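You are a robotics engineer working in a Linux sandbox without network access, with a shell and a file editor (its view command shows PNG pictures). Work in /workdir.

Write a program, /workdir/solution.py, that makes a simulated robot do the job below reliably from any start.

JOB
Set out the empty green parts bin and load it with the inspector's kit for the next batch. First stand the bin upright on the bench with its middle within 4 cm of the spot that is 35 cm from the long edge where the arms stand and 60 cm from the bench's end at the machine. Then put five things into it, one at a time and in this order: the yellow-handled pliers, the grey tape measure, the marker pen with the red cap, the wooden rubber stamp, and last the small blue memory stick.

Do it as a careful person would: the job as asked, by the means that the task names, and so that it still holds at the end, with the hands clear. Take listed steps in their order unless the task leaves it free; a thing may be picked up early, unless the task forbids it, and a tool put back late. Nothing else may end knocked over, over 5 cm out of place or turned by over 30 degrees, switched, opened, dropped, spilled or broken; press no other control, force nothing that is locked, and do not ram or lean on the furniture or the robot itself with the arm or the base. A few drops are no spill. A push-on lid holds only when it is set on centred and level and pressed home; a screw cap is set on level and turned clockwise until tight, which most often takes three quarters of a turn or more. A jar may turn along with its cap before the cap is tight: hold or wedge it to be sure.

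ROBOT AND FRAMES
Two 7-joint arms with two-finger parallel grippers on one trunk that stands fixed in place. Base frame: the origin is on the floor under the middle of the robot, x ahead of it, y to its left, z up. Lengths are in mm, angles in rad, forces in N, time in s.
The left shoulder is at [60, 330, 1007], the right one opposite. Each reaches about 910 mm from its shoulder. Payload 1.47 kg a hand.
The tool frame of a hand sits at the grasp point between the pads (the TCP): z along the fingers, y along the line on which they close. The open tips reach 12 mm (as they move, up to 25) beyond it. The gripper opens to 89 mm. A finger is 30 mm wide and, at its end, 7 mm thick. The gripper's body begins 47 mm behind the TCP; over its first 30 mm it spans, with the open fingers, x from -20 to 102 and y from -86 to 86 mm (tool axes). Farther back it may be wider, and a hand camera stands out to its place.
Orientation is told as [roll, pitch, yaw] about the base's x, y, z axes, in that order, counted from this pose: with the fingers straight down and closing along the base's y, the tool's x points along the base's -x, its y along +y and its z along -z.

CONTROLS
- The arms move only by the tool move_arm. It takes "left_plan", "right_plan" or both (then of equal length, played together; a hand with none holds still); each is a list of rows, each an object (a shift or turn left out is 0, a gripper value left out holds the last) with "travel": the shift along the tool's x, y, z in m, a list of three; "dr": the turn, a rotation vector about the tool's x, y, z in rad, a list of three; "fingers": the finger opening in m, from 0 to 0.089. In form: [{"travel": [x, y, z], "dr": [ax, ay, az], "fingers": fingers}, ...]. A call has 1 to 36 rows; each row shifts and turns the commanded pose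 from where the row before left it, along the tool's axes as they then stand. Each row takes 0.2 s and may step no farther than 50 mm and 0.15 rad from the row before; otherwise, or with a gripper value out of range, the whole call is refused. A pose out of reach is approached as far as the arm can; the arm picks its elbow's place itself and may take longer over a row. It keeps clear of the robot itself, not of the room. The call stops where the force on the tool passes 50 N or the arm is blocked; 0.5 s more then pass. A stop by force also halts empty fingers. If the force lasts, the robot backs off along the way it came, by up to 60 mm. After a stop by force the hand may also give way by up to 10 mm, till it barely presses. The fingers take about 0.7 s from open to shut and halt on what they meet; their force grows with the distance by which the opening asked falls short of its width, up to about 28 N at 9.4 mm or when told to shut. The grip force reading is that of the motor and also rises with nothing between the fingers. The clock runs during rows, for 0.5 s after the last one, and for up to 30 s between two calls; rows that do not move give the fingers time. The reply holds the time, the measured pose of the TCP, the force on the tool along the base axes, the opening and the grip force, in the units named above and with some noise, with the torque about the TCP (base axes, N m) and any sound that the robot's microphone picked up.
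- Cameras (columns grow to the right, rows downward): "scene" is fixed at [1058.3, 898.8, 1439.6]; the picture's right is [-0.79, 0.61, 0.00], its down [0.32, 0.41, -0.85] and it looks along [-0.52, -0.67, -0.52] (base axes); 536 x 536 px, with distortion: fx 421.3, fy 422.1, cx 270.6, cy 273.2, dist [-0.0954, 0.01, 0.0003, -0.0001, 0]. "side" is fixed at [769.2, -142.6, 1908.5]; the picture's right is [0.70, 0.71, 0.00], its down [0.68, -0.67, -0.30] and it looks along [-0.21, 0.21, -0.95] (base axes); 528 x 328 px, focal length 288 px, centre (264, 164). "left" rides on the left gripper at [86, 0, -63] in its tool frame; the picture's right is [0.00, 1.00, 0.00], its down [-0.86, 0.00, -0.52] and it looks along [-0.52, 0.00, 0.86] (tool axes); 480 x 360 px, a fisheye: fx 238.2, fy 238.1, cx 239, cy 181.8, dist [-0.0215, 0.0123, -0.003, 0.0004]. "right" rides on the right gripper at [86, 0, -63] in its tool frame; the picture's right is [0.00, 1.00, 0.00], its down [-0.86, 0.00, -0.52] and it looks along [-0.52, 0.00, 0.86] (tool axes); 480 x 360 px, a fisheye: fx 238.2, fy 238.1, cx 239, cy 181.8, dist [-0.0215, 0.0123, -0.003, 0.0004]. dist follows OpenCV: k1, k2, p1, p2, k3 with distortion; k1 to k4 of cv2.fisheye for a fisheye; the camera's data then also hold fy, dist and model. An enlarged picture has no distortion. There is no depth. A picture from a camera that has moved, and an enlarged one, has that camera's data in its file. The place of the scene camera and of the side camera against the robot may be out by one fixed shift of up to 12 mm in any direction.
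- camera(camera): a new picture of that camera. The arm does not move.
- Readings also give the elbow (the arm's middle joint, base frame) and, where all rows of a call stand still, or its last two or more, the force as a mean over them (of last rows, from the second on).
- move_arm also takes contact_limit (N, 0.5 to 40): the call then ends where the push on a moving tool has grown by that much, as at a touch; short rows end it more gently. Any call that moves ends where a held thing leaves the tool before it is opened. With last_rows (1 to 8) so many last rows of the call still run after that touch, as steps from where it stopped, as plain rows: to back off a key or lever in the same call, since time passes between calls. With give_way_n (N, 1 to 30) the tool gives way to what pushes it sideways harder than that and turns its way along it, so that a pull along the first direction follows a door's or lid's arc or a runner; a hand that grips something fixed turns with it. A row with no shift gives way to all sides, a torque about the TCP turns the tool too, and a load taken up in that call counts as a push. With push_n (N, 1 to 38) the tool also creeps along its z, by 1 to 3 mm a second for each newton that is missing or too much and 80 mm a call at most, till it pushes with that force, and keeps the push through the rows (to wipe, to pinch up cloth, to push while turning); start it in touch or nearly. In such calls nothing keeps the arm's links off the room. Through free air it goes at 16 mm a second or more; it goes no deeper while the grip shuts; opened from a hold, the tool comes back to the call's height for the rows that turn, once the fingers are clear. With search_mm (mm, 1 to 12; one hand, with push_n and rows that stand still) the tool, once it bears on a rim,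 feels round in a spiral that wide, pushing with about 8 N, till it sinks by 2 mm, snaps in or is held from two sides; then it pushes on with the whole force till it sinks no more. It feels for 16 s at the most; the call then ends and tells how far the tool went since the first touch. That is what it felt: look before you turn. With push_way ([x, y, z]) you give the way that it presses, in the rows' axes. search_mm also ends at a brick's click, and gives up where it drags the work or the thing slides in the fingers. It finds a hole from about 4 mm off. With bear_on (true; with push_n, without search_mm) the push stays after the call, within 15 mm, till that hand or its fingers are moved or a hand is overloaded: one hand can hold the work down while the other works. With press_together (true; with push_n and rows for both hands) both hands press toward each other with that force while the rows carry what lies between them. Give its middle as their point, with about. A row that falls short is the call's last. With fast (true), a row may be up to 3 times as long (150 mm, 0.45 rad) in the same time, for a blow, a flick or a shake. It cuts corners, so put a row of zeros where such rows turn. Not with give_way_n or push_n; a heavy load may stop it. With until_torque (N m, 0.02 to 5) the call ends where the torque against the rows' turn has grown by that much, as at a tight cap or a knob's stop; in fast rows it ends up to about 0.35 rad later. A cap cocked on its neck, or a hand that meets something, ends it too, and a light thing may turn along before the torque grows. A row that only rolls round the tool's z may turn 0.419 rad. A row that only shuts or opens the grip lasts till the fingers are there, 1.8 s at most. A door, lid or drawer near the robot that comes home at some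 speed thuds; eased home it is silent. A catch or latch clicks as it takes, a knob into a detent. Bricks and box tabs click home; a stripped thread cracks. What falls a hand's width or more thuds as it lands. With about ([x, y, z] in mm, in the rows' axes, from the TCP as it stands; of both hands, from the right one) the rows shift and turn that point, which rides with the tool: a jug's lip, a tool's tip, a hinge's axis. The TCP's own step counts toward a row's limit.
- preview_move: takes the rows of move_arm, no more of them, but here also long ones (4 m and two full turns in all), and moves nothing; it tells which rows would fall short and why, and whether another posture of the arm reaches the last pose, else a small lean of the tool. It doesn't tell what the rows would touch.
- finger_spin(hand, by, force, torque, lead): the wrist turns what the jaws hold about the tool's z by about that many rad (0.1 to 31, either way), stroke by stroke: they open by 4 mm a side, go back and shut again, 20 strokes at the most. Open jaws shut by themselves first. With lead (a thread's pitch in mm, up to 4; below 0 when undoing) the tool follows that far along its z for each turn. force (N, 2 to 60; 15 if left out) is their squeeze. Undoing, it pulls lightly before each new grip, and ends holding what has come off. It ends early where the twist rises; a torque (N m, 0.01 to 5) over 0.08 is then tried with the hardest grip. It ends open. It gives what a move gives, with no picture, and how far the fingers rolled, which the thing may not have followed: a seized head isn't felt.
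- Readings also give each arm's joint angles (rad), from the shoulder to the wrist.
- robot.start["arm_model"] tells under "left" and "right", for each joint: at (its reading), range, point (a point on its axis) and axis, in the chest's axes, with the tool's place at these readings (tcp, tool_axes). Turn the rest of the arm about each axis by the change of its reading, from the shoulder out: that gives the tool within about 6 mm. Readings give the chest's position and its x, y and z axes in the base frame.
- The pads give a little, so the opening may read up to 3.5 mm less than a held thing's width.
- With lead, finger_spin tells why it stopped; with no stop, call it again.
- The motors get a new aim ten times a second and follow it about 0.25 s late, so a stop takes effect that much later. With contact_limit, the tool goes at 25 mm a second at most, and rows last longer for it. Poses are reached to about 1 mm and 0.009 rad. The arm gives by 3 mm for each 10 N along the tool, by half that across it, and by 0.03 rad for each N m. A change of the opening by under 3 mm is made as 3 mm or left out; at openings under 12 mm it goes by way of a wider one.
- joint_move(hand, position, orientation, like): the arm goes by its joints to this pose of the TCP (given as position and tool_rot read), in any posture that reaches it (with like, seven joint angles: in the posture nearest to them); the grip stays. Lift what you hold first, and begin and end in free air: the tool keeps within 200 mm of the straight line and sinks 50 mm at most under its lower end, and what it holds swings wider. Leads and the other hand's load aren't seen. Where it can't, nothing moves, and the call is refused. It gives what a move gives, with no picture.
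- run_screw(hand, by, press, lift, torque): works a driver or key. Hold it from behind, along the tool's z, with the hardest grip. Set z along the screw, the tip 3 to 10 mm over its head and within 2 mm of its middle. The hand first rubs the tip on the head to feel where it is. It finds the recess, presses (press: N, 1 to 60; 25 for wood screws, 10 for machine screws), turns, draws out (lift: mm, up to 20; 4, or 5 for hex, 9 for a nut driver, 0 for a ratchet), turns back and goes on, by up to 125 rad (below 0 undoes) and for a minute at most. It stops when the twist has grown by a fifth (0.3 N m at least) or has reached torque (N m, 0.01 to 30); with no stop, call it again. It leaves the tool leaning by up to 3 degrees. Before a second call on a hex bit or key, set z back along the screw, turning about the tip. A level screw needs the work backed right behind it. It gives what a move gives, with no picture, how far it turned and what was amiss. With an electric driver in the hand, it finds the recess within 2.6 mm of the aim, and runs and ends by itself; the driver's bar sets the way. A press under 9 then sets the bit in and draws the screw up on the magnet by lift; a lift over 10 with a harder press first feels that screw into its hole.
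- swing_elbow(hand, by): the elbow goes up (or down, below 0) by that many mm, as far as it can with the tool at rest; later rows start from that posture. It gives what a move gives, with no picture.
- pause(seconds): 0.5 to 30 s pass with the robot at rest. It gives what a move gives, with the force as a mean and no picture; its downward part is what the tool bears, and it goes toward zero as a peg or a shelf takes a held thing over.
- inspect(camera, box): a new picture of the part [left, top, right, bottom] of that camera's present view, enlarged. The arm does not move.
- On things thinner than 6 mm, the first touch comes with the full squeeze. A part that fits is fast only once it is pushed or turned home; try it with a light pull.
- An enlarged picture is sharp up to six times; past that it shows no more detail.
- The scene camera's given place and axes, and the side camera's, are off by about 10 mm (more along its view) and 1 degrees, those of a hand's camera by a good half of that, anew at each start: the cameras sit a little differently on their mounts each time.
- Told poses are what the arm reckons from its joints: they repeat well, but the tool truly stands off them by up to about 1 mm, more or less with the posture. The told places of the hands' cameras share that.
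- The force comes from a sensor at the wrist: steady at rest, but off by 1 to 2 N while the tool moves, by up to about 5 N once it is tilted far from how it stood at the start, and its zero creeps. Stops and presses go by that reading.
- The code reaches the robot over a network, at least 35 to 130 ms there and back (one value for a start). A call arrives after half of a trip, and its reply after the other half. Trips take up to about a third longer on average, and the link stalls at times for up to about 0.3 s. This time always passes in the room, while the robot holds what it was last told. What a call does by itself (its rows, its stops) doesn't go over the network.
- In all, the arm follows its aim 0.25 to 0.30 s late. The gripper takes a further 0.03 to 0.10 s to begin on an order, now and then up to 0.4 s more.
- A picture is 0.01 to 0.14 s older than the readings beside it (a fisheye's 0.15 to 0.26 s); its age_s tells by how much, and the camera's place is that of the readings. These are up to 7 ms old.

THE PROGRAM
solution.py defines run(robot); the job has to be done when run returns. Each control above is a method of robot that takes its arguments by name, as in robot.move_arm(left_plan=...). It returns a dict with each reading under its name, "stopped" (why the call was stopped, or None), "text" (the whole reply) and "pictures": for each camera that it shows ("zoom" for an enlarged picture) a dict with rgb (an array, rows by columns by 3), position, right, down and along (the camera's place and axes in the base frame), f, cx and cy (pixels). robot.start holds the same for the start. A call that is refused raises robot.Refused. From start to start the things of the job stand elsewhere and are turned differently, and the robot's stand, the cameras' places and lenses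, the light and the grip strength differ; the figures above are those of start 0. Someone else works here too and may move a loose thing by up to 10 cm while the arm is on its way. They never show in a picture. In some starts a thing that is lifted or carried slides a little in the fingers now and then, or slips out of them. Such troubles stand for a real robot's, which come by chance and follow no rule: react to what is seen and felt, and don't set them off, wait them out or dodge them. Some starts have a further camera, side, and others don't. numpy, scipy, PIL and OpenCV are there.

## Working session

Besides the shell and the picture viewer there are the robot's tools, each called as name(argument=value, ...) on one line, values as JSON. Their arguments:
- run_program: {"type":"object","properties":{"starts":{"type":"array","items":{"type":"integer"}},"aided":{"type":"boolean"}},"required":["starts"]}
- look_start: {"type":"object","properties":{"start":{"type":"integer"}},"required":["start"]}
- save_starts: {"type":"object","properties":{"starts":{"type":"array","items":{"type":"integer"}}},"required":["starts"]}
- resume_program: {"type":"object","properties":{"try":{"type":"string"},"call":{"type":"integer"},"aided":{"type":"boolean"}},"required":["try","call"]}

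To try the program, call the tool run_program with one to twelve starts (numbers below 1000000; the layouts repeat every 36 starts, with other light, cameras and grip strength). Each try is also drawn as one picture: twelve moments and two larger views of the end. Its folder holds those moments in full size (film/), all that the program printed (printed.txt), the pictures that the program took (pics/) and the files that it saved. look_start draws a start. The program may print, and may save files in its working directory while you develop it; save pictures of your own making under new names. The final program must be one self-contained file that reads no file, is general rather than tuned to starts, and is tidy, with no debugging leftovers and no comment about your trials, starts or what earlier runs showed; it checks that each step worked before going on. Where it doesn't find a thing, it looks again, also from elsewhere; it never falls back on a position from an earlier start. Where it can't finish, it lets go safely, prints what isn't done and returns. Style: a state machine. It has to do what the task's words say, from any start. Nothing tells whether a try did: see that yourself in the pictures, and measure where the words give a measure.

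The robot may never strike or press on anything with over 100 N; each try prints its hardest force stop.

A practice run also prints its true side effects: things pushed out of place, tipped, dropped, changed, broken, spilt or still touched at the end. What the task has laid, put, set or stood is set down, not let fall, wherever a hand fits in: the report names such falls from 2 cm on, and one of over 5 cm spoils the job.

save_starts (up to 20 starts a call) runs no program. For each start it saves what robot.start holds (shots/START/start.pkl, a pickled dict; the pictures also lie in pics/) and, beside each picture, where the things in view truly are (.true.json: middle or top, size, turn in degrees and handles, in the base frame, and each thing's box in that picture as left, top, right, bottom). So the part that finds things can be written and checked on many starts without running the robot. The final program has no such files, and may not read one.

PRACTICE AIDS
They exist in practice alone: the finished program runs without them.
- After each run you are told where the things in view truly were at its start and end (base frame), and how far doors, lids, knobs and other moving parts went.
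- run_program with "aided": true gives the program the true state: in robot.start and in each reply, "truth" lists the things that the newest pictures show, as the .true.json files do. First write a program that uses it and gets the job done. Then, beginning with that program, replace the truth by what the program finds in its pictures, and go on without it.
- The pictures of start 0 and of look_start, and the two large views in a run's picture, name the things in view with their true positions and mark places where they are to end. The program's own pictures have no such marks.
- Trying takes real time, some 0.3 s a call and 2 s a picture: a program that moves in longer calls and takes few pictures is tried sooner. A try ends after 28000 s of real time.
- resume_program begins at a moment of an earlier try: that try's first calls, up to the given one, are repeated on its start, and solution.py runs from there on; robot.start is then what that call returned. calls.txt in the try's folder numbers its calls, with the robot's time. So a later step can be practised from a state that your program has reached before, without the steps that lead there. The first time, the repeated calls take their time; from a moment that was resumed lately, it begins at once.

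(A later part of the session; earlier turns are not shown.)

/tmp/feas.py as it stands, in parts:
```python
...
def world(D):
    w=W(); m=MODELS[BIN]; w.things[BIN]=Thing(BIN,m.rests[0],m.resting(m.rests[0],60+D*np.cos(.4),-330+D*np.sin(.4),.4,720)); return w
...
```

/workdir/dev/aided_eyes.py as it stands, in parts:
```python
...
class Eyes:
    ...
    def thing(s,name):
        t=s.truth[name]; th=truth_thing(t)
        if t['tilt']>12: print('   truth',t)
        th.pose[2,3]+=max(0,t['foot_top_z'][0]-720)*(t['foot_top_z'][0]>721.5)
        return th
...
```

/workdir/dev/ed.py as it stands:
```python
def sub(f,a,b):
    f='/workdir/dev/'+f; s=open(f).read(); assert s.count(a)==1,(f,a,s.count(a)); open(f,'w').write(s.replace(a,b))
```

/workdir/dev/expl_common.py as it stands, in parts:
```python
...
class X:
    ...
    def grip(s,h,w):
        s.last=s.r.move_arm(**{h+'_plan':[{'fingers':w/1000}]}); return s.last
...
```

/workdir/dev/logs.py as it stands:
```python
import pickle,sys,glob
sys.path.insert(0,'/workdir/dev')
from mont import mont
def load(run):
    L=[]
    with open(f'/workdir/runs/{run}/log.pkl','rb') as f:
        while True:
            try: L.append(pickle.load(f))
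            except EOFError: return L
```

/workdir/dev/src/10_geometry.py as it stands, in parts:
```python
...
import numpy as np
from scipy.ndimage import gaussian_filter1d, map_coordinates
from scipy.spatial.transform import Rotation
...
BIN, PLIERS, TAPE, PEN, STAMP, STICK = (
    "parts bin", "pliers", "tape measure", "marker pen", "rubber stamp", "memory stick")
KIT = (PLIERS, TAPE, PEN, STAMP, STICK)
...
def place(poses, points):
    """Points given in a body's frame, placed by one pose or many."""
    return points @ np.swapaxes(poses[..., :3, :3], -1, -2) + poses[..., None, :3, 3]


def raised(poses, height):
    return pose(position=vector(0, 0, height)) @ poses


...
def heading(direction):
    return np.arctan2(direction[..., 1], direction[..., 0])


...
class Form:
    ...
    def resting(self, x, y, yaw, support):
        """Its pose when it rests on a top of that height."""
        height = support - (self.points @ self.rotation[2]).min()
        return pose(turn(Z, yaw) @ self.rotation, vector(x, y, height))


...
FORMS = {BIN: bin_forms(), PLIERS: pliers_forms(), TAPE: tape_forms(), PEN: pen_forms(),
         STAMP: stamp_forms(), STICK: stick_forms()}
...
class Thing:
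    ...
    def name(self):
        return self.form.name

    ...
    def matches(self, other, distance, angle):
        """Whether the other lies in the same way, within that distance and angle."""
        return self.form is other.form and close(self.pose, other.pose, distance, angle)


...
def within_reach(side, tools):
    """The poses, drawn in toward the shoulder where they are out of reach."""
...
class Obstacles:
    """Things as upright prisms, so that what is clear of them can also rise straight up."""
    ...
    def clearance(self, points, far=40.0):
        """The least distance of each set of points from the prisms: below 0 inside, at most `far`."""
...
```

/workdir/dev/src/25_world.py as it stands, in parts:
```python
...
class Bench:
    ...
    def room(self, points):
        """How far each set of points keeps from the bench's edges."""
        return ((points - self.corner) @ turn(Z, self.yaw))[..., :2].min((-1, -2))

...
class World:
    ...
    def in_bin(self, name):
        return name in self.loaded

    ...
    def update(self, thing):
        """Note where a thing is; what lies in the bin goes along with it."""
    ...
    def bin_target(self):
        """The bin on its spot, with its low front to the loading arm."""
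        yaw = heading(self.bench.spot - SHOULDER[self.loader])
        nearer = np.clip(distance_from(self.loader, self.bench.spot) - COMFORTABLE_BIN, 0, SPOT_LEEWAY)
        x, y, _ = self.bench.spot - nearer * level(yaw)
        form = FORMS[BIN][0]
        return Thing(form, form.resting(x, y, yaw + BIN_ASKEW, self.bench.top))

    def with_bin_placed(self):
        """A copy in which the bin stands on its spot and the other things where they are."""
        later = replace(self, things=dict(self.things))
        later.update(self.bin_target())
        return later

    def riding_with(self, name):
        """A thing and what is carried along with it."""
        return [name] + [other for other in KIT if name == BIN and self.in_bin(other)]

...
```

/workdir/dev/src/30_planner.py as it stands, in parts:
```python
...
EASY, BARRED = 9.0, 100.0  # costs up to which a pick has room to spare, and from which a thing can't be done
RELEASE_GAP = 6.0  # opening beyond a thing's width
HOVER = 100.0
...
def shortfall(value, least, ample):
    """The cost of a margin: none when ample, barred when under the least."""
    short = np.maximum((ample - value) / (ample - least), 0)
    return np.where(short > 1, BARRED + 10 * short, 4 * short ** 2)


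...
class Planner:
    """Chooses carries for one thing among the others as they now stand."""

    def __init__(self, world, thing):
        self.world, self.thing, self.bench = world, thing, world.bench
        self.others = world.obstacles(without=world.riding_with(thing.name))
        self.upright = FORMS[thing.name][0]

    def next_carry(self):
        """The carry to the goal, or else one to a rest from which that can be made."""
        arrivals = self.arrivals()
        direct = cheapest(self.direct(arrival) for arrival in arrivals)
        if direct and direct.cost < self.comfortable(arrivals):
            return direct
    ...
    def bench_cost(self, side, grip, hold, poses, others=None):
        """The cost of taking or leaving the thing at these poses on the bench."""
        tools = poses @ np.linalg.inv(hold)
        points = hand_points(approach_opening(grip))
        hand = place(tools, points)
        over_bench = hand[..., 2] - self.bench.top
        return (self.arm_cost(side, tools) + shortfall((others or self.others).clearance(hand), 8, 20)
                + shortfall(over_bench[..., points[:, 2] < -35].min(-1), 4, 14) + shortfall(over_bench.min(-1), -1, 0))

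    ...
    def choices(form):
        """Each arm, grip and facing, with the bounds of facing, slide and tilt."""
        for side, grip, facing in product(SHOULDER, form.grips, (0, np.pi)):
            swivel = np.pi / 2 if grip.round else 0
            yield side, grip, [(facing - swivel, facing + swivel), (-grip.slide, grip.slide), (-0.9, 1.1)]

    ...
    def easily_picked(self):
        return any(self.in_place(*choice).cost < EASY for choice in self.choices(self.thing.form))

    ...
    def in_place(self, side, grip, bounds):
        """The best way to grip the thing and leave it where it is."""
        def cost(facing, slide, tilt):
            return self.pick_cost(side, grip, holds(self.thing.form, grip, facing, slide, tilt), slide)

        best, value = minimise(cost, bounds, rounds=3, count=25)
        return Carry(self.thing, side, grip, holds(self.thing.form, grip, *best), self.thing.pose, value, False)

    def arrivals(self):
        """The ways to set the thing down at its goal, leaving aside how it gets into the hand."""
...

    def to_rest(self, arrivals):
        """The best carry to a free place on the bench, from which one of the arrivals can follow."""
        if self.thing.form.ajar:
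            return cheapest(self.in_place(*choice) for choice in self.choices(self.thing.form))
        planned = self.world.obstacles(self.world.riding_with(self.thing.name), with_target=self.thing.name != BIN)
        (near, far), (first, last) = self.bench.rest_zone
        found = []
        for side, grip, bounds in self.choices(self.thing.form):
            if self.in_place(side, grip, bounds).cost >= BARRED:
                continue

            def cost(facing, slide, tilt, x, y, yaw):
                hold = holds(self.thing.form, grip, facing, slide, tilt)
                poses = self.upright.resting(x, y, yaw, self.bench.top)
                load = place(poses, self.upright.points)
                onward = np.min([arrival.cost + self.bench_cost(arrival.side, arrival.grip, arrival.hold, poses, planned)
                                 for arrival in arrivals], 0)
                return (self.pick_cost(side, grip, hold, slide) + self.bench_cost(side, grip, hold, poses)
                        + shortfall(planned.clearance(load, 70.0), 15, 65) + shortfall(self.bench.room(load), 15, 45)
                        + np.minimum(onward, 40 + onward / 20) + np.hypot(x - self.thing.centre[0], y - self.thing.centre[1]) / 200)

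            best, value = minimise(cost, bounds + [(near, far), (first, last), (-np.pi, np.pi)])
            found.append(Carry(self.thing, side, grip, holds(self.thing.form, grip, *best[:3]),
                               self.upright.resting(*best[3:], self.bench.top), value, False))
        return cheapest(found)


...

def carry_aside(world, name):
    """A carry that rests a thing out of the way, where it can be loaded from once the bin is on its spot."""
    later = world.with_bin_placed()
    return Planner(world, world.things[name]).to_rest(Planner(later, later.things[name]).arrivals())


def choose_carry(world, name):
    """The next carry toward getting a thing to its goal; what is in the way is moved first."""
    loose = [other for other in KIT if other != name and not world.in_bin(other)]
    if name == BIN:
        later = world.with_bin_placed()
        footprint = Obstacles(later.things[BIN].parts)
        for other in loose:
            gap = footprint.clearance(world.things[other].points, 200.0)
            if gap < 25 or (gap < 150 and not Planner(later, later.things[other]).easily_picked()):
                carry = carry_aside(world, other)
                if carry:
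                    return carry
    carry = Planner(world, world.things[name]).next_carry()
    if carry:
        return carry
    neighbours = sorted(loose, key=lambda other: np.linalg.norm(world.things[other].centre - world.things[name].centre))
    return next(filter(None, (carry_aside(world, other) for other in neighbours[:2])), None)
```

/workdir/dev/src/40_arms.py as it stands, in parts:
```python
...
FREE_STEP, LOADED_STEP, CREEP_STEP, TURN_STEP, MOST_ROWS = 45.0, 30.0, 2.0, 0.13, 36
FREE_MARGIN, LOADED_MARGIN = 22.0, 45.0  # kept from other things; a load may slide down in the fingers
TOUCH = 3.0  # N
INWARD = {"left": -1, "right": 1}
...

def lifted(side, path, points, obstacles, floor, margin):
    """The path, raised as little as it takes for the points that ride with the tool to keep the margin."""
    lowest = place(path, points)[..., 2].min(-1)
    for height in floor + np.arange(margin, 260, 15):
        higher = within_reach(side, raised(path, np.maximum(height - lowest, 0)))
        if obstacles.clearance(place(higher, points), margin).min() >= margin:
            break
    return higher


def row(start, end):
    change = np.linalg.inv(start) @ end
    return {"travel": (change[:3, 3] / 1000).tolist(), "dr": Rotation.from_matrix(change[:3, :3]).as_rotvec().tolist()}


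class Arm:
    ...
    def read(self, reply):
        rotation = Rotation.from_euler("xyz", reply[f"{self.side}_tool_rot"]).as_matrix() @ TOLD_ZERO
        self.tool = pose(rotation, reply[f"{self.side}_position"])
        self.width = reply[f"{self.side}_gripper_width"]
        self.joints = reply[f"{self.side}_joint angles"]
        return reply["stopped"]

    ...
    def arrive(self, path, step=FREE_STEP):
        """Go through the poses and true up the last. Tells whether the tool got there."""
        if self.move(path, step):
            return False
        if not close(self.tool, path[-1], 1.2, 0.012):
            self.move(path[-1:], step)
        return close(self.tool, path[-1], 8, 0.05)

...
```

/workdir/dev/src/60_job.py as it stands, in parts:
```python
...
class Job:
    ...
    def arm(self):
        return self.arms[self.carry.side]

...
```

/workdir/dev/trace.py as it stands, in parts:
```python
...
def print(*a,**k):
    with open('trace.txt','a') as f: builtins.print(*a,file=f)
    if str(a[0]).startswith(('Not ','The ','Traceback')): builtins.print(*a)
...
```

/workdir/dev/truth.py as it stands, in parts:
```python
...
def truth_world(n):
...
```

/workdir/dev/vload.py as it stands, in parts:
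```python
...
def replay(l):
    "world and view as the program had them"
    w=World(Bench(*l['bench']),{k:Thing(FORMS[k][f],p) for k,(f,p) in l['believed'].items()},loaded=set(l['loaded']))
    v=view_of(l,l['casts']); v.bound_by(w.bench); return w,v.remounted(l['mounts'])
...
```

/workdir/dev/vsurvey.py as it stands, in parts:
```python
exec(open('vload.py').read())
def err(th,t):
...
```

```bash
cd /workdir/runs; cut -c1-190 013_start38/trace.txt; echo; cut -c1-190 013_start44/trace.txt
```

```text
   posture left [-0.805, -0.267, -0.019, 2.061, -0.003, 1.347, 2.32] -> [-0.182, 0.255, 0.106, 1.192, -0.028, 1.698, 0.019] [ 587.  383. 1150.]
   posture right [0.984, -0.433, -0.328, 1.925, -0.138, 1.63, -2.468] -> [-0.061, 0.251, -0.051, 1.197, 0.012, 1.693, -0.005] [ 587. -383. 1150.]
[52s #27] survey->CHECK top 719.6 spot [841.3  48.7 719.6] yaw -0.0038 clutter 11 doubted set()
   bin f0 [789. 332. 782.] -93 err(0.6,-0.5,-1) tilt0
   pliers f0 [654.  42. 727.] 71 err(0.1,-1.4,-0) tilt1
   measure f0 [ 786. -145.  753.] 77 err(-0.0,-1.1,-2) tilt1
   pen f0 [ 681. -245.  729.] -34 err(1.6,-0.7,-0) tilt0
   stamp f0 [553. 193. 759.] 28 err(0.7,-0.9,-0) tilt0
   stick f0 [ 708. -101.  724.] -2 err(1.6,-1.3,-2) tilt0
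   mounts {'left': array([  3.8,   3. ,  -0.7,   8.6, -10.2,  -3. ]), 'right': array([-0.7,  5.6,  5. ,  2.7, -4.6, 10.4])} cpu29
[52s #27] plan->APPROACH pliers f0 left w50 final=False cost 3.2 from [654.  42. 727.] to [596.  27. 727.] cpu2
   see8 pliers f0 0.89 (rival 0.57) [653.  41. 727.] moved 1.0 0.00  err(-0.3,-2.3,-0) tilt1
[110s #39] grasp->CHECK width 72.1 off [ -0.6   0.6 104.8] cpu0
   see9 pliers f3 0.86 (rival 0.44) [733.  43. 727.] moved 80.1 0.40  err(-9.1,-3.7,-12) tilt1 BAD
[117s #44] plan->APPROACH pliers f3 left w24 final=False cost 0.0 from [733.  43. 727.] to [733.  43. 727.] cpu0
   see10 pliers f3 0.89 (rival 0.55) [733.  45. 727.] moved 1.9 0.01  err(-9.1,-1.9,-13) tilt1 BAD
[141s #56] grasp->CHECK width 74.5 off [  0.9  -0.7 100.9] cpu0
   see11 pliers f0 0.88 (rival 0.62) [734.  40. 727.] moved 4.9 0.00  err(0.6,-1.6,0) tilt1
[147s #60] plan->APPROACH pliers f0 left w50 final=False cost 3.9 from [734.  40. 727.] to [576.  22. 727.] cpu2
   see12 pliers f0 0.95 (rival 0.58) [733.  41. 727.] moved 0.9 0.00  err(0.4,-0.7,0) tilt1
[168s #71] grasp->CARRY width 51.7 off [0.1 0.7 0.3] cpu0
   let go at [ 0.6 -0.6  0.4] w 51.7
   see13 pliers f0 0.96 (rival 0.61) [577.  20. 727.] moved 1.3 0.00  err(0.2,-0.9,0) tilt1
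[194s #83] plan->APPROACH stick f0 right w18 final=False cost 2.3 from [ 708. -101.  724.] to [ 669. -116.  724.] cpu3
   see14 stick f0 0.97 (rival 0.00) [ 705. -101.  724.] moved 3.3 0.03  err(-1.6,-1.1,-0) tilt0
[219s #95] grasp->CARRY width 18.0 off [ 0.3 -0.6 -0.1] cpu0
   let go at [ 0.9  0.3 -0.3] w 18.0
   see15 stick f0 0.87 (rival 0.00) [ 672. -118.  724.] moved 2.4 0.02  err(0.4,-1.3,-1) tilt0
[241s #106] plan->APPROACH bin f0 left w3.0 final=True cost 4.4 from [789. 332. 782.] to [816.  36. 782.] cpu0
   see16 bin f0 0.99 (rival 0.40) [787. 330. 782.] moved 2.3 0.00  err(-1.2,-1.8,-1) tilt0
[263s #118] grasp->CARRY width 3.2 off [0.2 0.3 0.2] cpu0
   stop left [802.7 -46.2 914.9] stopped in row 25 (left hand): the held thing left the tool; the commanded pose is now the [1.0, 2.6, -2.4]
   NOT ARRIVED [803. -45. 914.] [803. -46. 915.] [0.904, 1.342, -0.96, 0.66, 0.103, 0.801, 1.136]
The parts bin slipped out of the fingers.
[276s #121] transport->CHECK width 0.0 off [ -8.9   4.8 175.3] cpu0
   see17 bin f0 0.95 (rival 0.74) [797.  70. 782.] moved 39.9 0.06  err(-1.0,-2.7,-0) tilt0
[282s #125] plan->APPROACH bin f0 left w3.0 final=True cost 0.2 from [797.  70. 782.] to [816.  36. 782.] cpu0
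   see18 bin f0 0.95 (rival 0.52) [798.  72. 782.] moved 1.8 0.00  err(0.0,-1.3,0) tilt0
[298s #135] grasp->CARRY width 3.2 off [-0.   0.1  0.5] cpu0
   let go at [ 0.6 -0.5 23.3] w 2.7
   see19 bin f0 1.00 (rival 0.75) [814.  31. 782.] moved 4.5 0.00  err(-1.1,-1.6,0) tilt0
[315s #146] plan->APPROACH pliers f0 right w50 final=True cost 2.8 from [577.  20. 727.] to [830.  42. 743.] cpu0
   see20 pliers f0 0.94 (rival 0.57) [577.  20. 727.] moved 0.5 0.00  err(0.2,-0.3,0) tilt1
[338s #157] grasp->CARRY width 50.0 off [-0.6  0.1  0.3] cpu0
   let go at [-0.5  0.1 -1.3] w 49.6
   see22 pliers f0 0.93 (rival 0.63) [831.  45. 730.] moved 3.1 0.03 in err(0.2,-0.1,0) tilt1
   see22 bin f0 0.97 (rival 0.78) [813.  31. 782.] moved 1.4 0.01  err(-2.5,-1.7,-0) tilt0
[367s #171] plan->APPROACH measure f0 right w32 final=True cost 0.8 from [ 786. -145.  753.] to [759. -14. 756.] cpu0
   see23 measure f0 0.98 (rival 0.27) [ 787. -145.  753.] moved 0.6 0.03  err(0.6,-0.9,-0) tilt1
[385s #181] grasp->CARRY width 32.0 off [-0.4  0.2  0.3] cpu0
   let go at [-0.2 -0.8  0.8] w 32.0
   see25 measure f0 0.83 (rival 0.59) [760. -17. 753.] moved 4.3 0.00 in err(0.1,-1.0,-0) tilt1
   see25 bin f0 1.00 (rival 0.44) [812.  31. 782.] moved 0.4 0.00  err(-2.8,-1.9,-0) tilt0
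[414s #194] plan->APPROACH pen f0 right w17 final=True cost 1.7 from [ 681. -245.  729.] to [828.  54. 746.] cpu0
   see26 pen f0 0.86 (rival 0.65) [ 679. -244.  729.] moved 2.3 0.00  err(-0.4,0.4,-0) tilt0
[431s #204] grasp->CARRY width 16.8 off [ 0.2  0.7 -1.1] cpu0
   let go at [-0.1  0.9  2.6] w 16.8
   see28 pen f0 0.89 (rival 0.45) [833.  50. 746.] moved 7.0 0.06 in err(-0.5,-1.0,-1) tilt22
   see28 bin f0 0.97 (rival 0.78) [813.  31. 782.] moved 0.5 0.00  err(-2.3,-1.7,-0) tilt0
[458s #218] plan->APPROACH stamp f0 right w32 final=True cost 0.5 from [553. 193. 759.] to [741.  32. 762.] cpu0
   see29 stamp f0 0.90 (rival 0.33) [553. 193. 759.] moved 0.4 0.00  err(1.1,-0.9,-0) tilt0
[478s #228] grasp->CARRY width 31.3 off [0.1 0.7 0.4] cpu0
   let go at [0.9 0.5 1.5] w 31.3
   see31 stamp f0 0.83 (rival 0.41) [743.  31. 759.] moved 4.4 0.02 in err(1.2,-0.5,-1) tilt0
   see31 bin f0 0.99 (rival 0.00) [812.  31. 782.] moved 0.5 0.00  err(-2.8,-1.7,-0) tilt0
[505s #241] plan->APPROACH stick f0 right w18 final=True cost 3.9 from [ 672. -118.  724.] to [811.  46. 769.] cpu0
   see32 stick f0 0.91 (rival 0.00) [ 670. -117.  724.] moved 2.2 0.02  err(-1.7,-0.3,0) tilt0
[522s #251] grasp->CARRY width 18.0 off [-0.2  0.8 -0.7] cpu0
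   let go at [ 0.2 -0.2 -5. ] w 18.0
   see34 stick f0 0.51 (rival 0.33) [815.  49. 742.] moved 4.8 0.12 in err(16.3,-7.9,1) tilt179 BAD
   see34 bin f0 0.98 (rival 0.74) [812.  31. 782.] moved 0.2 0.00  err(-2.8,-1.5,-1) tilt0
[549s #264] plan->FINISH  cpu0
The bin stands on its spot, with the kit in it.
[555s #266] finish->DONE bin [812.2  31.5 782.1] spot [841.3  48.7 719.6] loaded 5 cpu0

   posture left [-0.717, -0.265, -0.021, 2.018, -0.005, 1.391, 2.405] -> [-0.168, 0.253, 0.089, 1.196, -0.028, 1.695, 0.014] [ 588.  383. 1150.]
   posture right [1.415, -0.532, -0.817, 2.066, -0.382, 1.464, -2.426] -> [-0.08, 0.255, -0.024, 1.192, 0.005, 1.695, -0.003] [ 588. -383. 1150.]
[59s #31] survey->CHECK top 718.9 spot [841.7  51.9 718.9] yaw -0.0003 clutter 12 doubted set()
   bin f0 [751. 264. 781.] -91 err(-0.3,0.5,-0) tilt0
   pliers f0 [544. -61. 726.] -96 err(1.3,0.2,0) tilt1
   measure f0 [ 823. -231.  752.] 105 err(-0.4,-0.2,-1) tilt1
   pen f0 [ 648. -292.  728.] 91 err(0.4,-0.2,0) tilt0
   stamp f0 [625.  73. 758.] 115 err(-0.1,-1.0,-3) tilt0
   stick f0 [ 768. -127.  723.] 122 err(2.3,-2.8,0) tilt0
   mounts {'left': array([-0.4, -4.3,  2.4, 10.4,  1. , -0.7]), 'right': array([ 7.8,  2.5, -0.4, -7.4, 11.3,  3.6])} cpu31
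[59s #31] plan->APPROACH bin f0 left w3.0 final=True cost 3.8 from [751. 264. 781.] to [817.  40. 781.] cpu0
   see8 bin f0 1.02 (rival 0.00) [750. 261. 781.] moved 3.6 0.00  err(-0.6,-3.0,0) tilt0
[113s #42] grasp->CARRY width 3.2 off [0.5 0.2 0.1] cpu0
   stop left [799.  -14.2 928.3] stopped in row 23 (left hand): the held thing left the tool; the commanded pose is now the [-0.2, 0.2, 0.8]
   NOT ARRIVED [804. -42. 913.] [799. -14. 928.] [0.873, 1.068, -0.654, 0.995, -0.182, 0.627, 1.019]
The parts bin slipped out of the fingers.
[124s #45] transport->CHECK width 0.0 off [ -5.   27.3 190.4] cpu0
   see9 bin f0 0.94 (rival 0.45) [776. 141. 781.] moved 83.9 0.03  err(-0.6,-1.5,0) tilt0
[129s #49] plan->APPROACH bin f0 left w3.0 final=True cost 0.2 from [776. 141. 781.] to [817.  40. 781.] cpu1
   see10 bin f0 0.96 (rival 0.44) [777. 143. 781.] moved 2.6 0.00  err(0.0,1.0,0) tilt0
[145s #59] grasp->CARRY width 3.2 off [-0.   0.  -0.5] cpu0
   let go at [ 0.5  0.2 -0.8] w 2.9
   see11 bin f0 1.00 (rival 0.76) [817.  38. 781.] moved 1.6 0.00  err(-0.4,-1.4,0) tilt0
[171s #71] plan->APPROACH pliers f0 right w50 final=True cost 2.8 from [544. -61. 726.] to [832.  48. 743.] cpu0
   see12 pliers f0 0.93 (rival 0.61) [544. -61. 726.] moved 0.6 0.01  err(1.2,-0.4,-0) tilt1
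[195s #84] grasp->CARRY width 49.9 off [ 0.3 -0.5  0.9] cpu0
   let go at [ 0.3 -0.1 -0.2] w 49.6
   see14 pliers f0 0.92 (rival 0.62) [833.  52. 730.] moved 3.9 0.03 in err(0.1,0.8,1) tilt1
   see14 bin f0 0.99 (rival 0.83) [816.  37. 781.] moved 0.6 0.00  err(-0.9,-1.8,-0) tilt0
[225s #98] plan->APPROACH measure f0 right w71 final=False cost 4.1 from [ 823. -231.  752.] to [ 822. -255.  752.] cpu1
   see15 measure f0 0.67 (rival 0.28) [ 823. -232.  752.] moved 1.0 0.03  err(-0.0,-1.1,0) tilt1
[245s #109] grasp->CARRY width 72.0 off [0.3 0.3 0.1] cpu0
   let go at [0.6 0.3 0.1] w 72.0
   see16 measure f0 0.90 (rival 0.33) [ 823. -256.  752.] moved 0.8 0.00  err(0.6,-0.9,1) tilt1
[263s #120] plan->APPROACH measure f0 right w32 final=True cost 0.8 from [ 823. -256.  752.] to [763.  -9. 756.] cpu0
   see17 measure f0 0.91 (rival 0.15) [ 822. -255.  752.] moved 1.0 0.00  err(-0.0,-0.1,1) tilt1
[279s #130] grasp->CARRY width 32.0 off [0.5 0.3 0.6] cpu0
   let go at [ 0.1 -0.3 18.5] w 32.0
   see19 measure f0 0.75 (rival 0.54) [764. -10. 752.] moved 18.0 0.02 in err(-0.8,0.2,-0) tilt1
   see19 bin f0 1.00 (rival 0.00) [815.  37. 781.] moved 0.9 0.00  err(-1.8,-1.9,-0) tilt0
[306s #143] plan->APPROACH pen f0 right w17 final=True cost 1.8 from [ 648. -292.  728.] to [831.  60. 748.] cpu0
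   see20 pen f0 0.94 (rival 0.72) [ 648. -293.  728.] moved 1.0 0.01  err(0.1,-1.1,-0) tilt0
[324s #154] grasp->CARRY width 16.8 off [-0.9 -0.   0.4] cpu0
   let go at [-0.9  1.1 -0.6] w 16.8
   see22 pen f0 0.89 (rival 0.42) [837.  58. 746.] moved 6.9 0.04 in err(-0.4,0.4,0) tilt22
   see22 bin f0 0.99 (rival 0.81) [816.  37. 781.] moved 0.9 0.00  err(-1.0,-1.6,-0) tilt0
[358s #168] plan->APPROACH stamp f0 right w32 final=True cost 0.8 from [625.  73. 758.] to [746.  38. 761.] cpu0
   see23 stamp f0 0.94 (rival 0.35) [625.  73. 758.] moved 0.3 0.07  err(-0.4,-1.1,1) tilt0
[374s #178] grasp->CARRY width 31.2 off [0.1 0.1 0.4] cpu0
   let go at [ 0.6 -0.2  1.3] w 31.2
   see25 stamp f0 0.85 (rival 0.56) [748.  39. 758.] moved 4.7 0.03 in err(1.0,0.2,-0) tilt0
   see25 bin f0 1.00 (rival 0.00) [815.  37. 781.] moved 0.9 0.00  err(-1.8,-2.1,0) tilt0
[403s #192] plan->GIVE_UP  cpu0
[403s #192] give_up->FINISH  cpu0
Not finished, since there is no clear way to carry the memory stick. Not done: loading the memory stick.
[409s #194] finish->DONE bin [815.2  36.9 781.4] spot [841.7  51.9 718.9] loaded 4 cpu0
```

View /workdir/runs/013_start38/film.png

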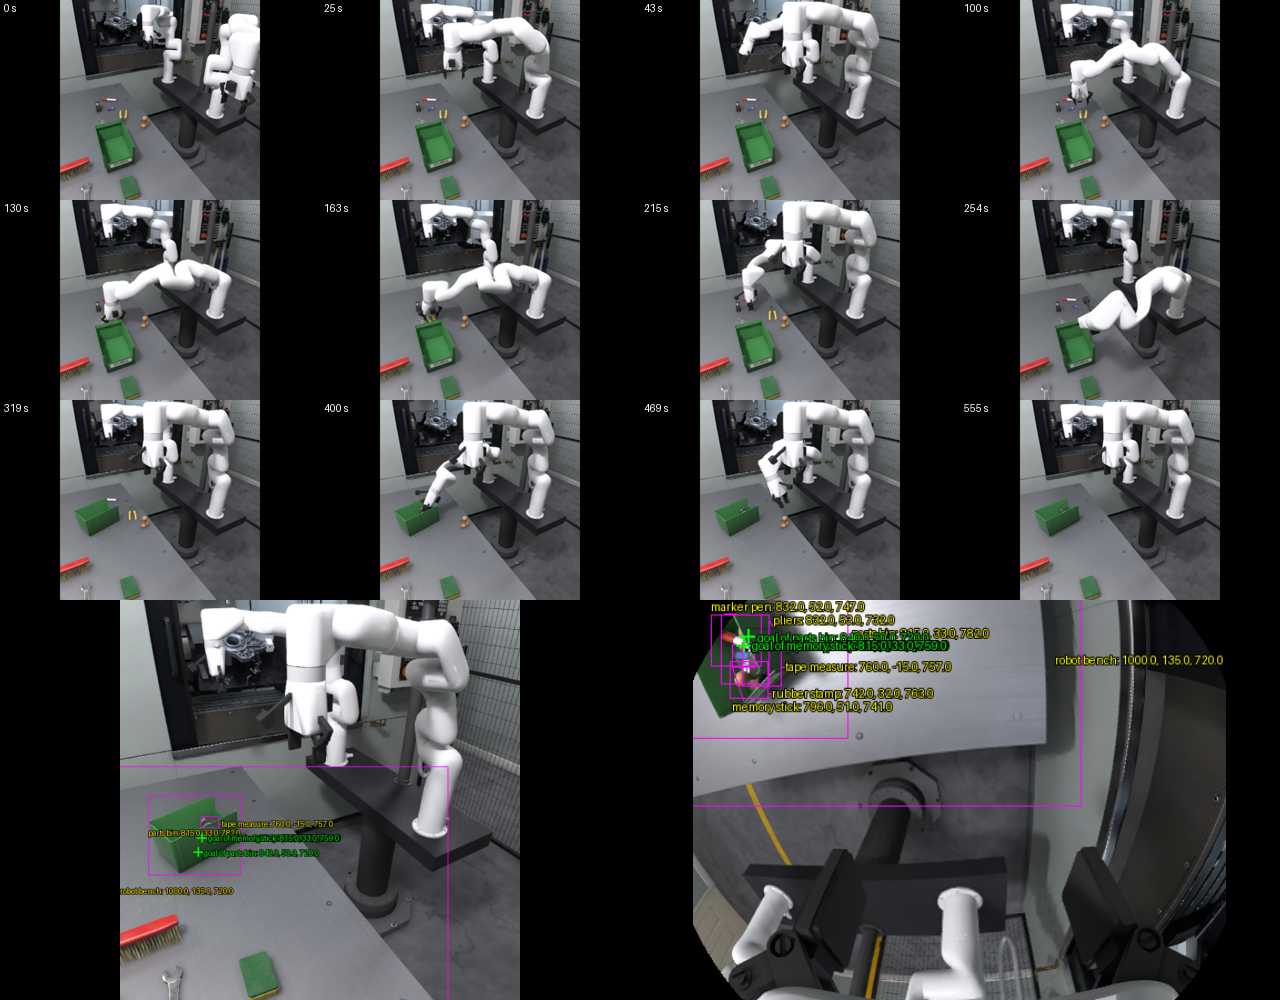

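```bash
cd /workdir/dev; export OMP_NUM_THREADS=1; python - <<'E'
exec(open('vload.py').read())
L=load('013_start44')
for i in (8,len(L)-1):
    w,v=replay(L[i]); w.loader='right'; w.clutter=[]
    if i==8: w=w.with_bin_placed()
    print({k:t.centre for k,t in w.things.items()})
    P=Planner(w,w.things[STICK]); print('gap',Obstacles(w.things[BIN].parts).clearance(w.things[STICK].points,200.))
    print([ (c[0],c[1].width,round(P.in_place(*c).cost,1)) for c in P.choices(P.thing.form)], [a.cost for a in P.arrivals()])
E
```

```text
{'parts bin': array([816.55,  39.59, 781.43]), 'pliers': array([544.27, -60.64, 726.43]), 'tape measure': array([ 822.64, -231.21,  752.43]), 'marker pen': array([ 648.44, -292.16,  727.93]), 'rubber stamp': array([624.89,  72.99, 757.93]), 'memory stick': array([ 767.71, -127.33,  723.43])}
gap 29.6234073638916
[('left', 18, np.float64(119.2)), ('left', 18, np.float64(123.2)), ('left', 58, np.float64(312.7)), ('left', 58, np.float64(199.1)), ('right', 18, np.float64(117.9)), ('right', 18, np.float64(117.5)), ('right', 58, np.float64(224.3)), ('right', 58, np.float64(7.6))] [np.float64(1.7307999648506553), np.float64(1.7307999648506553)]
{'parts bin': array([815.97,  37.4 , 781.43]), 'pliers': array([832.95,  51.69, 730.02]), 'tape measure': array([764.07,  -9.6 , 752.43]), 'marker pen': array([837.47,  58.68, 745.93]), 'rubber stamp': array([746.39,  38.29, 762.28]), 'memory stick': array([ 767.71, -127.33,  723.43])}
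gap 28.52050018310547
[('left', 18, np.float64(119.4)), ('left', 18, np.float64(123.1)), ('left', 58, np.float64(313.6)), ('left', 58, np.float64(305.9)), ('right', 18, np.float64(117.9)), ('right', 18, np.float64(118.7)), ('right', 58, np.float64(225.2)), ('right', 58, np.float64(114.4))] [np.float64(3.4496376404310016), np.float64(3.4496376404310016)]
```

```bash
cd /workdir/dev; export OMP_NUM_THREADS=1; python - <<'E'
from ed import sub
p='src/30_planner.py'
sub(p,'''    """Chooses carries for one thing among the others as they now stand."""

    def __init__(self, world, thing):
        self.world, self.thing, self.bench = world, thing, world.bench
''','''    """Chooses carries for one thing among the others as they now stand; `spare` adds to the hand's margins."""

    def __init__(self, world, thing, spare=0.0):
        self.world, self.thing, self.bench, self.spare = world, thing, world.bench, spare
''')
sub(p,"shortfall((others or self.others).clearance(hand), 8, 20)","shortfall((others or self.others).clearance(hand) - self.spare, 8, 20)")
sub(p,"""                        + shortfall(planned.clearance(load, 70.0), 15, 65) + shortfall(self.bench.room(load), 15, 45)
""","""                        + shortfall(planned.clearance(load, room), 15, room) + shortfall(self.bench.room(load), 15, 45)
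""")
sub(p,'''    def to_rest(self, arrivals):
        """The best carry to a free place on the bench, from which one of the arrivals can follow."""''','''    def to_rest(self, arrivals, room=65.0):
        """The best carry to a place on the bench with room round it, from which one of the arrivals can follow."""''')
s=open(p).read(); i=s.index("def carry_aside"); open(p,'w').write(s[:i]+'''def carry_aside(world, name):
    """A carry that rests a thing out of the way, from where it can go on to its goal."""
    later = world.with_bin_placed()
    arrivals = Planner(later, later.things[name]).arrivals()
    return Planner(world, world.things[name]).to_rest(arrivals, 200.0 if name == BIN else 65.0)


def in_the_bins_way(world, name):
    """Whether a thing lies on the bin's spot, or so near that it would be hard to pick up later."""
    later = world.with_bin_placed()
    gap = Obstacles(later.things[BIN].parts).clearance(world.things[name].points, 200.0)
    return gap < 25 or (gap < 150 and not Planner(later, later.things[name], SPARE).easily_picked())


def carries_toward(world, name):
    """Carries that help a thing toward its goal, the most direct first; None stands for one that can't be made."""
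    thing, loose = world.things[name], [other for other in KIT if other != name and not world.in_bin(other)]
    if name == BIN:
        yield from (carry_aside(world, other) for other in loose if in_the_bins_way(world, other))
    yield Planner(world, thing).next_carry()
    yield Planner(world, thing, -SPARE / 2).next_carry()
    gaps = {other: Obstacles(world.things[other].parts).clearance(thing.points, 200.0) for other in {*loose, BIN} - {name}}
    yield from (carry_aside(world, other) for other in sorted(gaps, key=gaps.get) if gaps[other] < 150)


def choose_carry(world, name):
    return next(filter(None, carries_toward(world, name)), None)
''')
sub(p,"RELEASE_GAP = 6.0","SPARE = 9.0  # margin for the errors of a forecast\nRELEASE_GAP = 6.0")
a='src/40_arms.py'
s=open(a).read(); i=s.index("def lifted"); j=s.index("def row(")
open(a,'w').write(s[:i]+'''def lifted(side, path, hand, load, obstacles, floor):
    """The path, raised where the hand or its load would come too near to the bench or to other things."""
    lowest = place(path, np.vstack([hand, load]))[..., 2].min(-1)
    lifts = np.maximum(floor + OVER_BENCH - lowest, 0)
    for _ in range(24):
        tools = within_reach(side, raised(path, lifts))
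        points = np.concatenate([place(tools, hand), place(tools, load) - SAG * Z], -2)
        blocked = obstacles.clearance(points, MARGIN) < MARGIN
        if not blocked.any():
            break
        lifts = lifts + 10 * blocked
    heights = maximum_filter1d(path[:, 2, 3] + lifts, 3)
    heights = np.minimum(np.maximum.accumulate(heights), np.maximum.accumulate(heights[::-1])[::-1])  # no dips
    return within_reach(side, raised(path, heights - path[:, 2, 3]))


'''+s[j:])
sub(a,"FREE_MARGIN, LOADED_MARGIN = 22.0, 45.0  # kept from other things; a load may slide down in the fingers\n","MARGIN, OVER_BENCH = 22.0, 30.0  # kept on the way from other things and from the bench\nSAG = 22.0  # how far a load may slide down in the fingers\n")
sub(a,"""        if carry:
            points = np.vstack([arm.points, place(carry.hold, carry.thing.form.points)])
            obstacles = world.obstacles(world.riding_with(carry.thing.name))
            return arm.arrive(lifted(side, path, points, obstacles, world.bench.top, LOADED_MARGIN), LOADED_STEP)
        if world.bench:
            path = lifted(side, path, arm.points, world.obstacles(), world.bench.top, FREE_MARGIN)
""","""        if carry:
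            load, obstacles = place(carry.hold, carry.thing.form.points), world.obstacles(world.riding_with(carry.thing.name))
            return arm.arrive(lifted(side, path, arm.points, load, obstacles, world.bench.top), LOADED_STEP)
        if world.bench:
            path = lifted(side, path, arm.points, np.zeros((0, 3)), world.obstacles(), world.bench.top)
""")
sub('src/10_geometry.py',"gaussian_filter1d, map_coordinates","gaussian_filter1d, map_coordinates, maximum_filter1d")
E
cat > simplan.py <<'E'
exec(open('/workdir/dev/vload.py').read())
def desc(c):
    if c is None: return 'NONE'
    return f"{c.thing.name.split()[-1][:4]}{'>' if c.final else '~'}{c.side[0]}{c.grip.width:.0f}c{c.cost:.0f}"+('' if c.final else f"@{c.end[0,3]:.0f},{c.end[1,3]:.0f}")
def settle(c):
    m=FORMS[c.thing.name][0]; low=place(c.end,m.points)[:,2].min()
    return Thing(m,m.resting(*c.end[:2,3],heading(c.end[:3,0]),low))
def placed(w): return w.things[BIN].matches(w.bin_target(),10,.15)
def sim(w,tag):
    t0=time.time(); out=[f'{tag} {w.loader[0]}']; n=Counter()
    while True:
        und=[BIN]*(not placed(w))+[k for k in KIT if not w.in_bin(k)]
        if not und: break
        k=und[0]; n[k]+=1
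        if n[k]>10: out.append('LOOP'); break
        c=choose_carry(w,k); out.append(desc(c))
        if c is None: out.append('('+k+')'); break
        w.update(settle(c))
    print(*out,f'{time.time()-t0:.0f}s',flush=True)
if __name__=='__main__':
  for n in map(int,sys.argv[1:]): sim(truth_world(n),n)
E
python simplan.py $(seq 0 17) > /tmp/e1 2>&1 & python simplan.py $(seq 18 35) > /tmp/e2 2>&1; wait; cat /tmp/e1 /tmp/e2
```

```text
0 r stic~r18c1@726,-198 bin>l3c0 plie>r50c3 meas~r32c2@820,-254 meas>r32c1 pen>r17c1 stam>r32c1 stic>r18c2 5s
1 r bin~l3c1@813,60 bin>r3c1 plie>r50c3 meas~r71c6@851,-322 meas>r32c1 pen>r17c2 stam>r32c2 stic~r58c8@722,-251 stic>r18c4 6s
2 r plie~l50c3@593,27 stic~l18c2@673,-125 bin>l3c4 plie>r50c3 meas>r32c1 pen>r17c2 stam>r32c1 stic>r18c4 5s
3 r bin>l3c1 plie~l50c4@612,-180 plie>r50c3 meas>r32c1 pen>r17c2 stam>r32c2 stic>r18c4 3s
4 r bin>r3c0 plie>r50c3 meas>r32c1 pen>r17c1 stam>r32c1 stic~r18c3@694,-220 stic>r18c2 3s
5 r bin>l3c1 plie>r50c3 meas>r32c1 pen>r17c1 stam>r32c1 stic>r18c2 1s
6 r plie~l50c4@597,-104 bin>l3c0 plie>r50c3 meas>r32c1 pen>r17c1 stam>r32c1 stic>r18c3 3s
7 r stic~r58c5@788,-397 bin>l3c0 plie>r50c3 meas>r32c1 pen>r17c2 stam>r32c1 stic>r18c3 3s
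8 r stic~r18c2@711,-148 bin>l3c4 plie>r50c3 meas~r71c4@820,-239 meas>r32c1 pen>r17c2 stam>r32c1 stic>r18c4 5s
9 r bin~l3c0@770,265 bin>l3c0 plie>r50c3 meas>r32c1 pen>r17c2 stam>r32c1 stic~r18c3@695,-187 stic>r18c3 5s
10 r stic~r18c1@732,-190 bin>l3c0 plie>r50c3 meas>r32c1 pen>r17c1 stam>r32c1 stic>r18c3 3s
11 r bin>l3c0 plie>r50c3 meas>r32c1 pen>r17c1 stam>r32c1 stic>r18c3 1s
12 r bin>l3c1 plie>r50c4 meas>r32c3 pen>r17c2 stam>r32c1 stic~r18c4@748,-228 stic>r18c3 3s
13 r bin~l3c1@780,203 bin>l3c1 plie>r50c4 meas>r32c1 pen>r17c1 stam>r32c1 stic>r18c2 3s
14 r stic~r18c2@763,-157 bin>l3c0 plie~l50c3@572,-22 plie>r50c3 meas~r32c9@627,-58 meas>r32c1 pen>r17c2 stam>r32c2 stic>r18c4 5s
15 r plie~l50c4@598,-108 bin>l3c0 plie>r50c3 meas~r71c5@817,-391 meas>r32c1 pen>r17c2 stam>r32c1 stic>r18c3 4s
16 r bin~l3c0@764,241 bin>l3c0 plie>r50c3 meas>r32c1 pen>r17c2 stam>r32c1 stic~r18c6@649,-209 stic>r18c3 5s
17 r plie~l50c3@577,-38 bin>l3c0 plie>r50c3 meas~r71c4@800,-211 meas>r32c1 pen>r17c1 stam>r32c1 stic~r18c4@636,-154 stic>r18c2 6s
18 r stic~r18c7@700,-332 bin~l3c1@806,250 bin>l3c1 plie>r50c3 meas>r32c1 pen>r17c2 stam>r32c1 stic>r18c3 4s
19 l bin~l3c1@812,201 bin>l3c1 plie>l50c3 meas~r32c2@704,-71 meas>l32c1 pen~r17c2@625,-290 pen>l17c2 stam>l32c1 stic~r18c5@673,-118 stic>l18c4 7s
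20 r stic~r18c2@707,-145 bin~l3c0@772,263 bin>l3c0 plie>r50c3 meas~r71c4@820,-278 meas>r32c1 pen>r17c2 stam>r32c1 stic>r18c4 6s
21 r bin~l3c0@799,179 bin>l3c0 plie>r50c3 meas~r71c4@820,-294 meas>r32c1 pen>r17c1 stam>r32c1 stic~r18c2@754,-199 stic>r18c2 6s
22 r bin>l3c0 plie>r50c3 meas>r32c1 pen>r17c2 stam~l32c1@618,116 stam>r32c1 stic~r18c5@766,-149 stic>r18c4 3s
23 r meas~r32c1@811,-259 bin~l3c1@779,86 bin>r3c0 plie>r50c3 meas>r32c1 pen>r17c1 stam>r32c1 stic>r18c3 4s
24 r stic~r18c3@660,-226 bin>l3c4 plie>r50c3 meas~r32c3@647,-102 meas>r32c1 pen>r17c2 stam>r32c1 stic>r18c4 5s
25 r plie~r50c3@633,-85 stic~r18c2@771,-161 bin>l3c0 plie>r50c3 meas~r71c4@820,-263 meas>r32c1 pen>r17c2 stam>r32c1 stic>r18c4 4s
26 r plie~l50c3@598,-112 bin~l3c0@797,216 bin>l3c0 plie>r50c3 meas~r71c4@820,-238 meas>r32c1 pen>r17c1 stam>r32c1 stic>r18c3 5s
27 r stic~l18c2@656,-100 bin>l3c0 plie>r50c3 meas>r32c1 pen>r17c2 stam>r32c1 stic>r18c4 4s
28 r stic~r18c2@693,-147 bin~l3c0@783,295 bin>l3c0 plie~l50c3@580,9 plie>r50c3 meas>r32c5 pen>r17c2 stam>r32c1 stic>r18c4 5s
29 r plie~r50c3@622,-149 bin~l3c2@800,200 bin>l3c0 plie>r50c3 meas>r32c1 pen>r17c2 stam>r32c1 stic~r18c5@718,-209 stic>r18c3 6s
30 r bin~l3c0@765,140 bin>l3c0 plie>r50c7 meas>r32c1 pen>r17c2 stam>r32c1 stic>r18c3 4s
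31 r bin>l3c1 plie>r50c3 meas>r32c1 pen>r17c1 stam>r32c1 stic~r18c3@716,-233 stic>r18c2 3s
32 r bin~l3c0@805,300 bin>l3c0 plie~l50c3@577,-105 plie>r50c3 meas~r71c5@820,-258 meas>r32c1 pen>r17c2 stam>r32c1 stic>r18c3 5s
33 r bin~l3c1@788,87 bin>r3c0 plie>r50c3 meas>r32c1 pen>r17c2 stam>r32c1 stic>r18c3 3s
34 r bin~l3c7@735,227 bin>l3c0 plie>r50c3 meas~r32c8@789,-154 meas>r32c1 pen>r17c2 stam>r32c1 stic>r18c4 3s
35 r stic~r18c2@635,-47 bin>l3c0 plie>r50c3 meas>r32c1 pen>r17c2 stam>r32c1 stic>r18c4 4s
```

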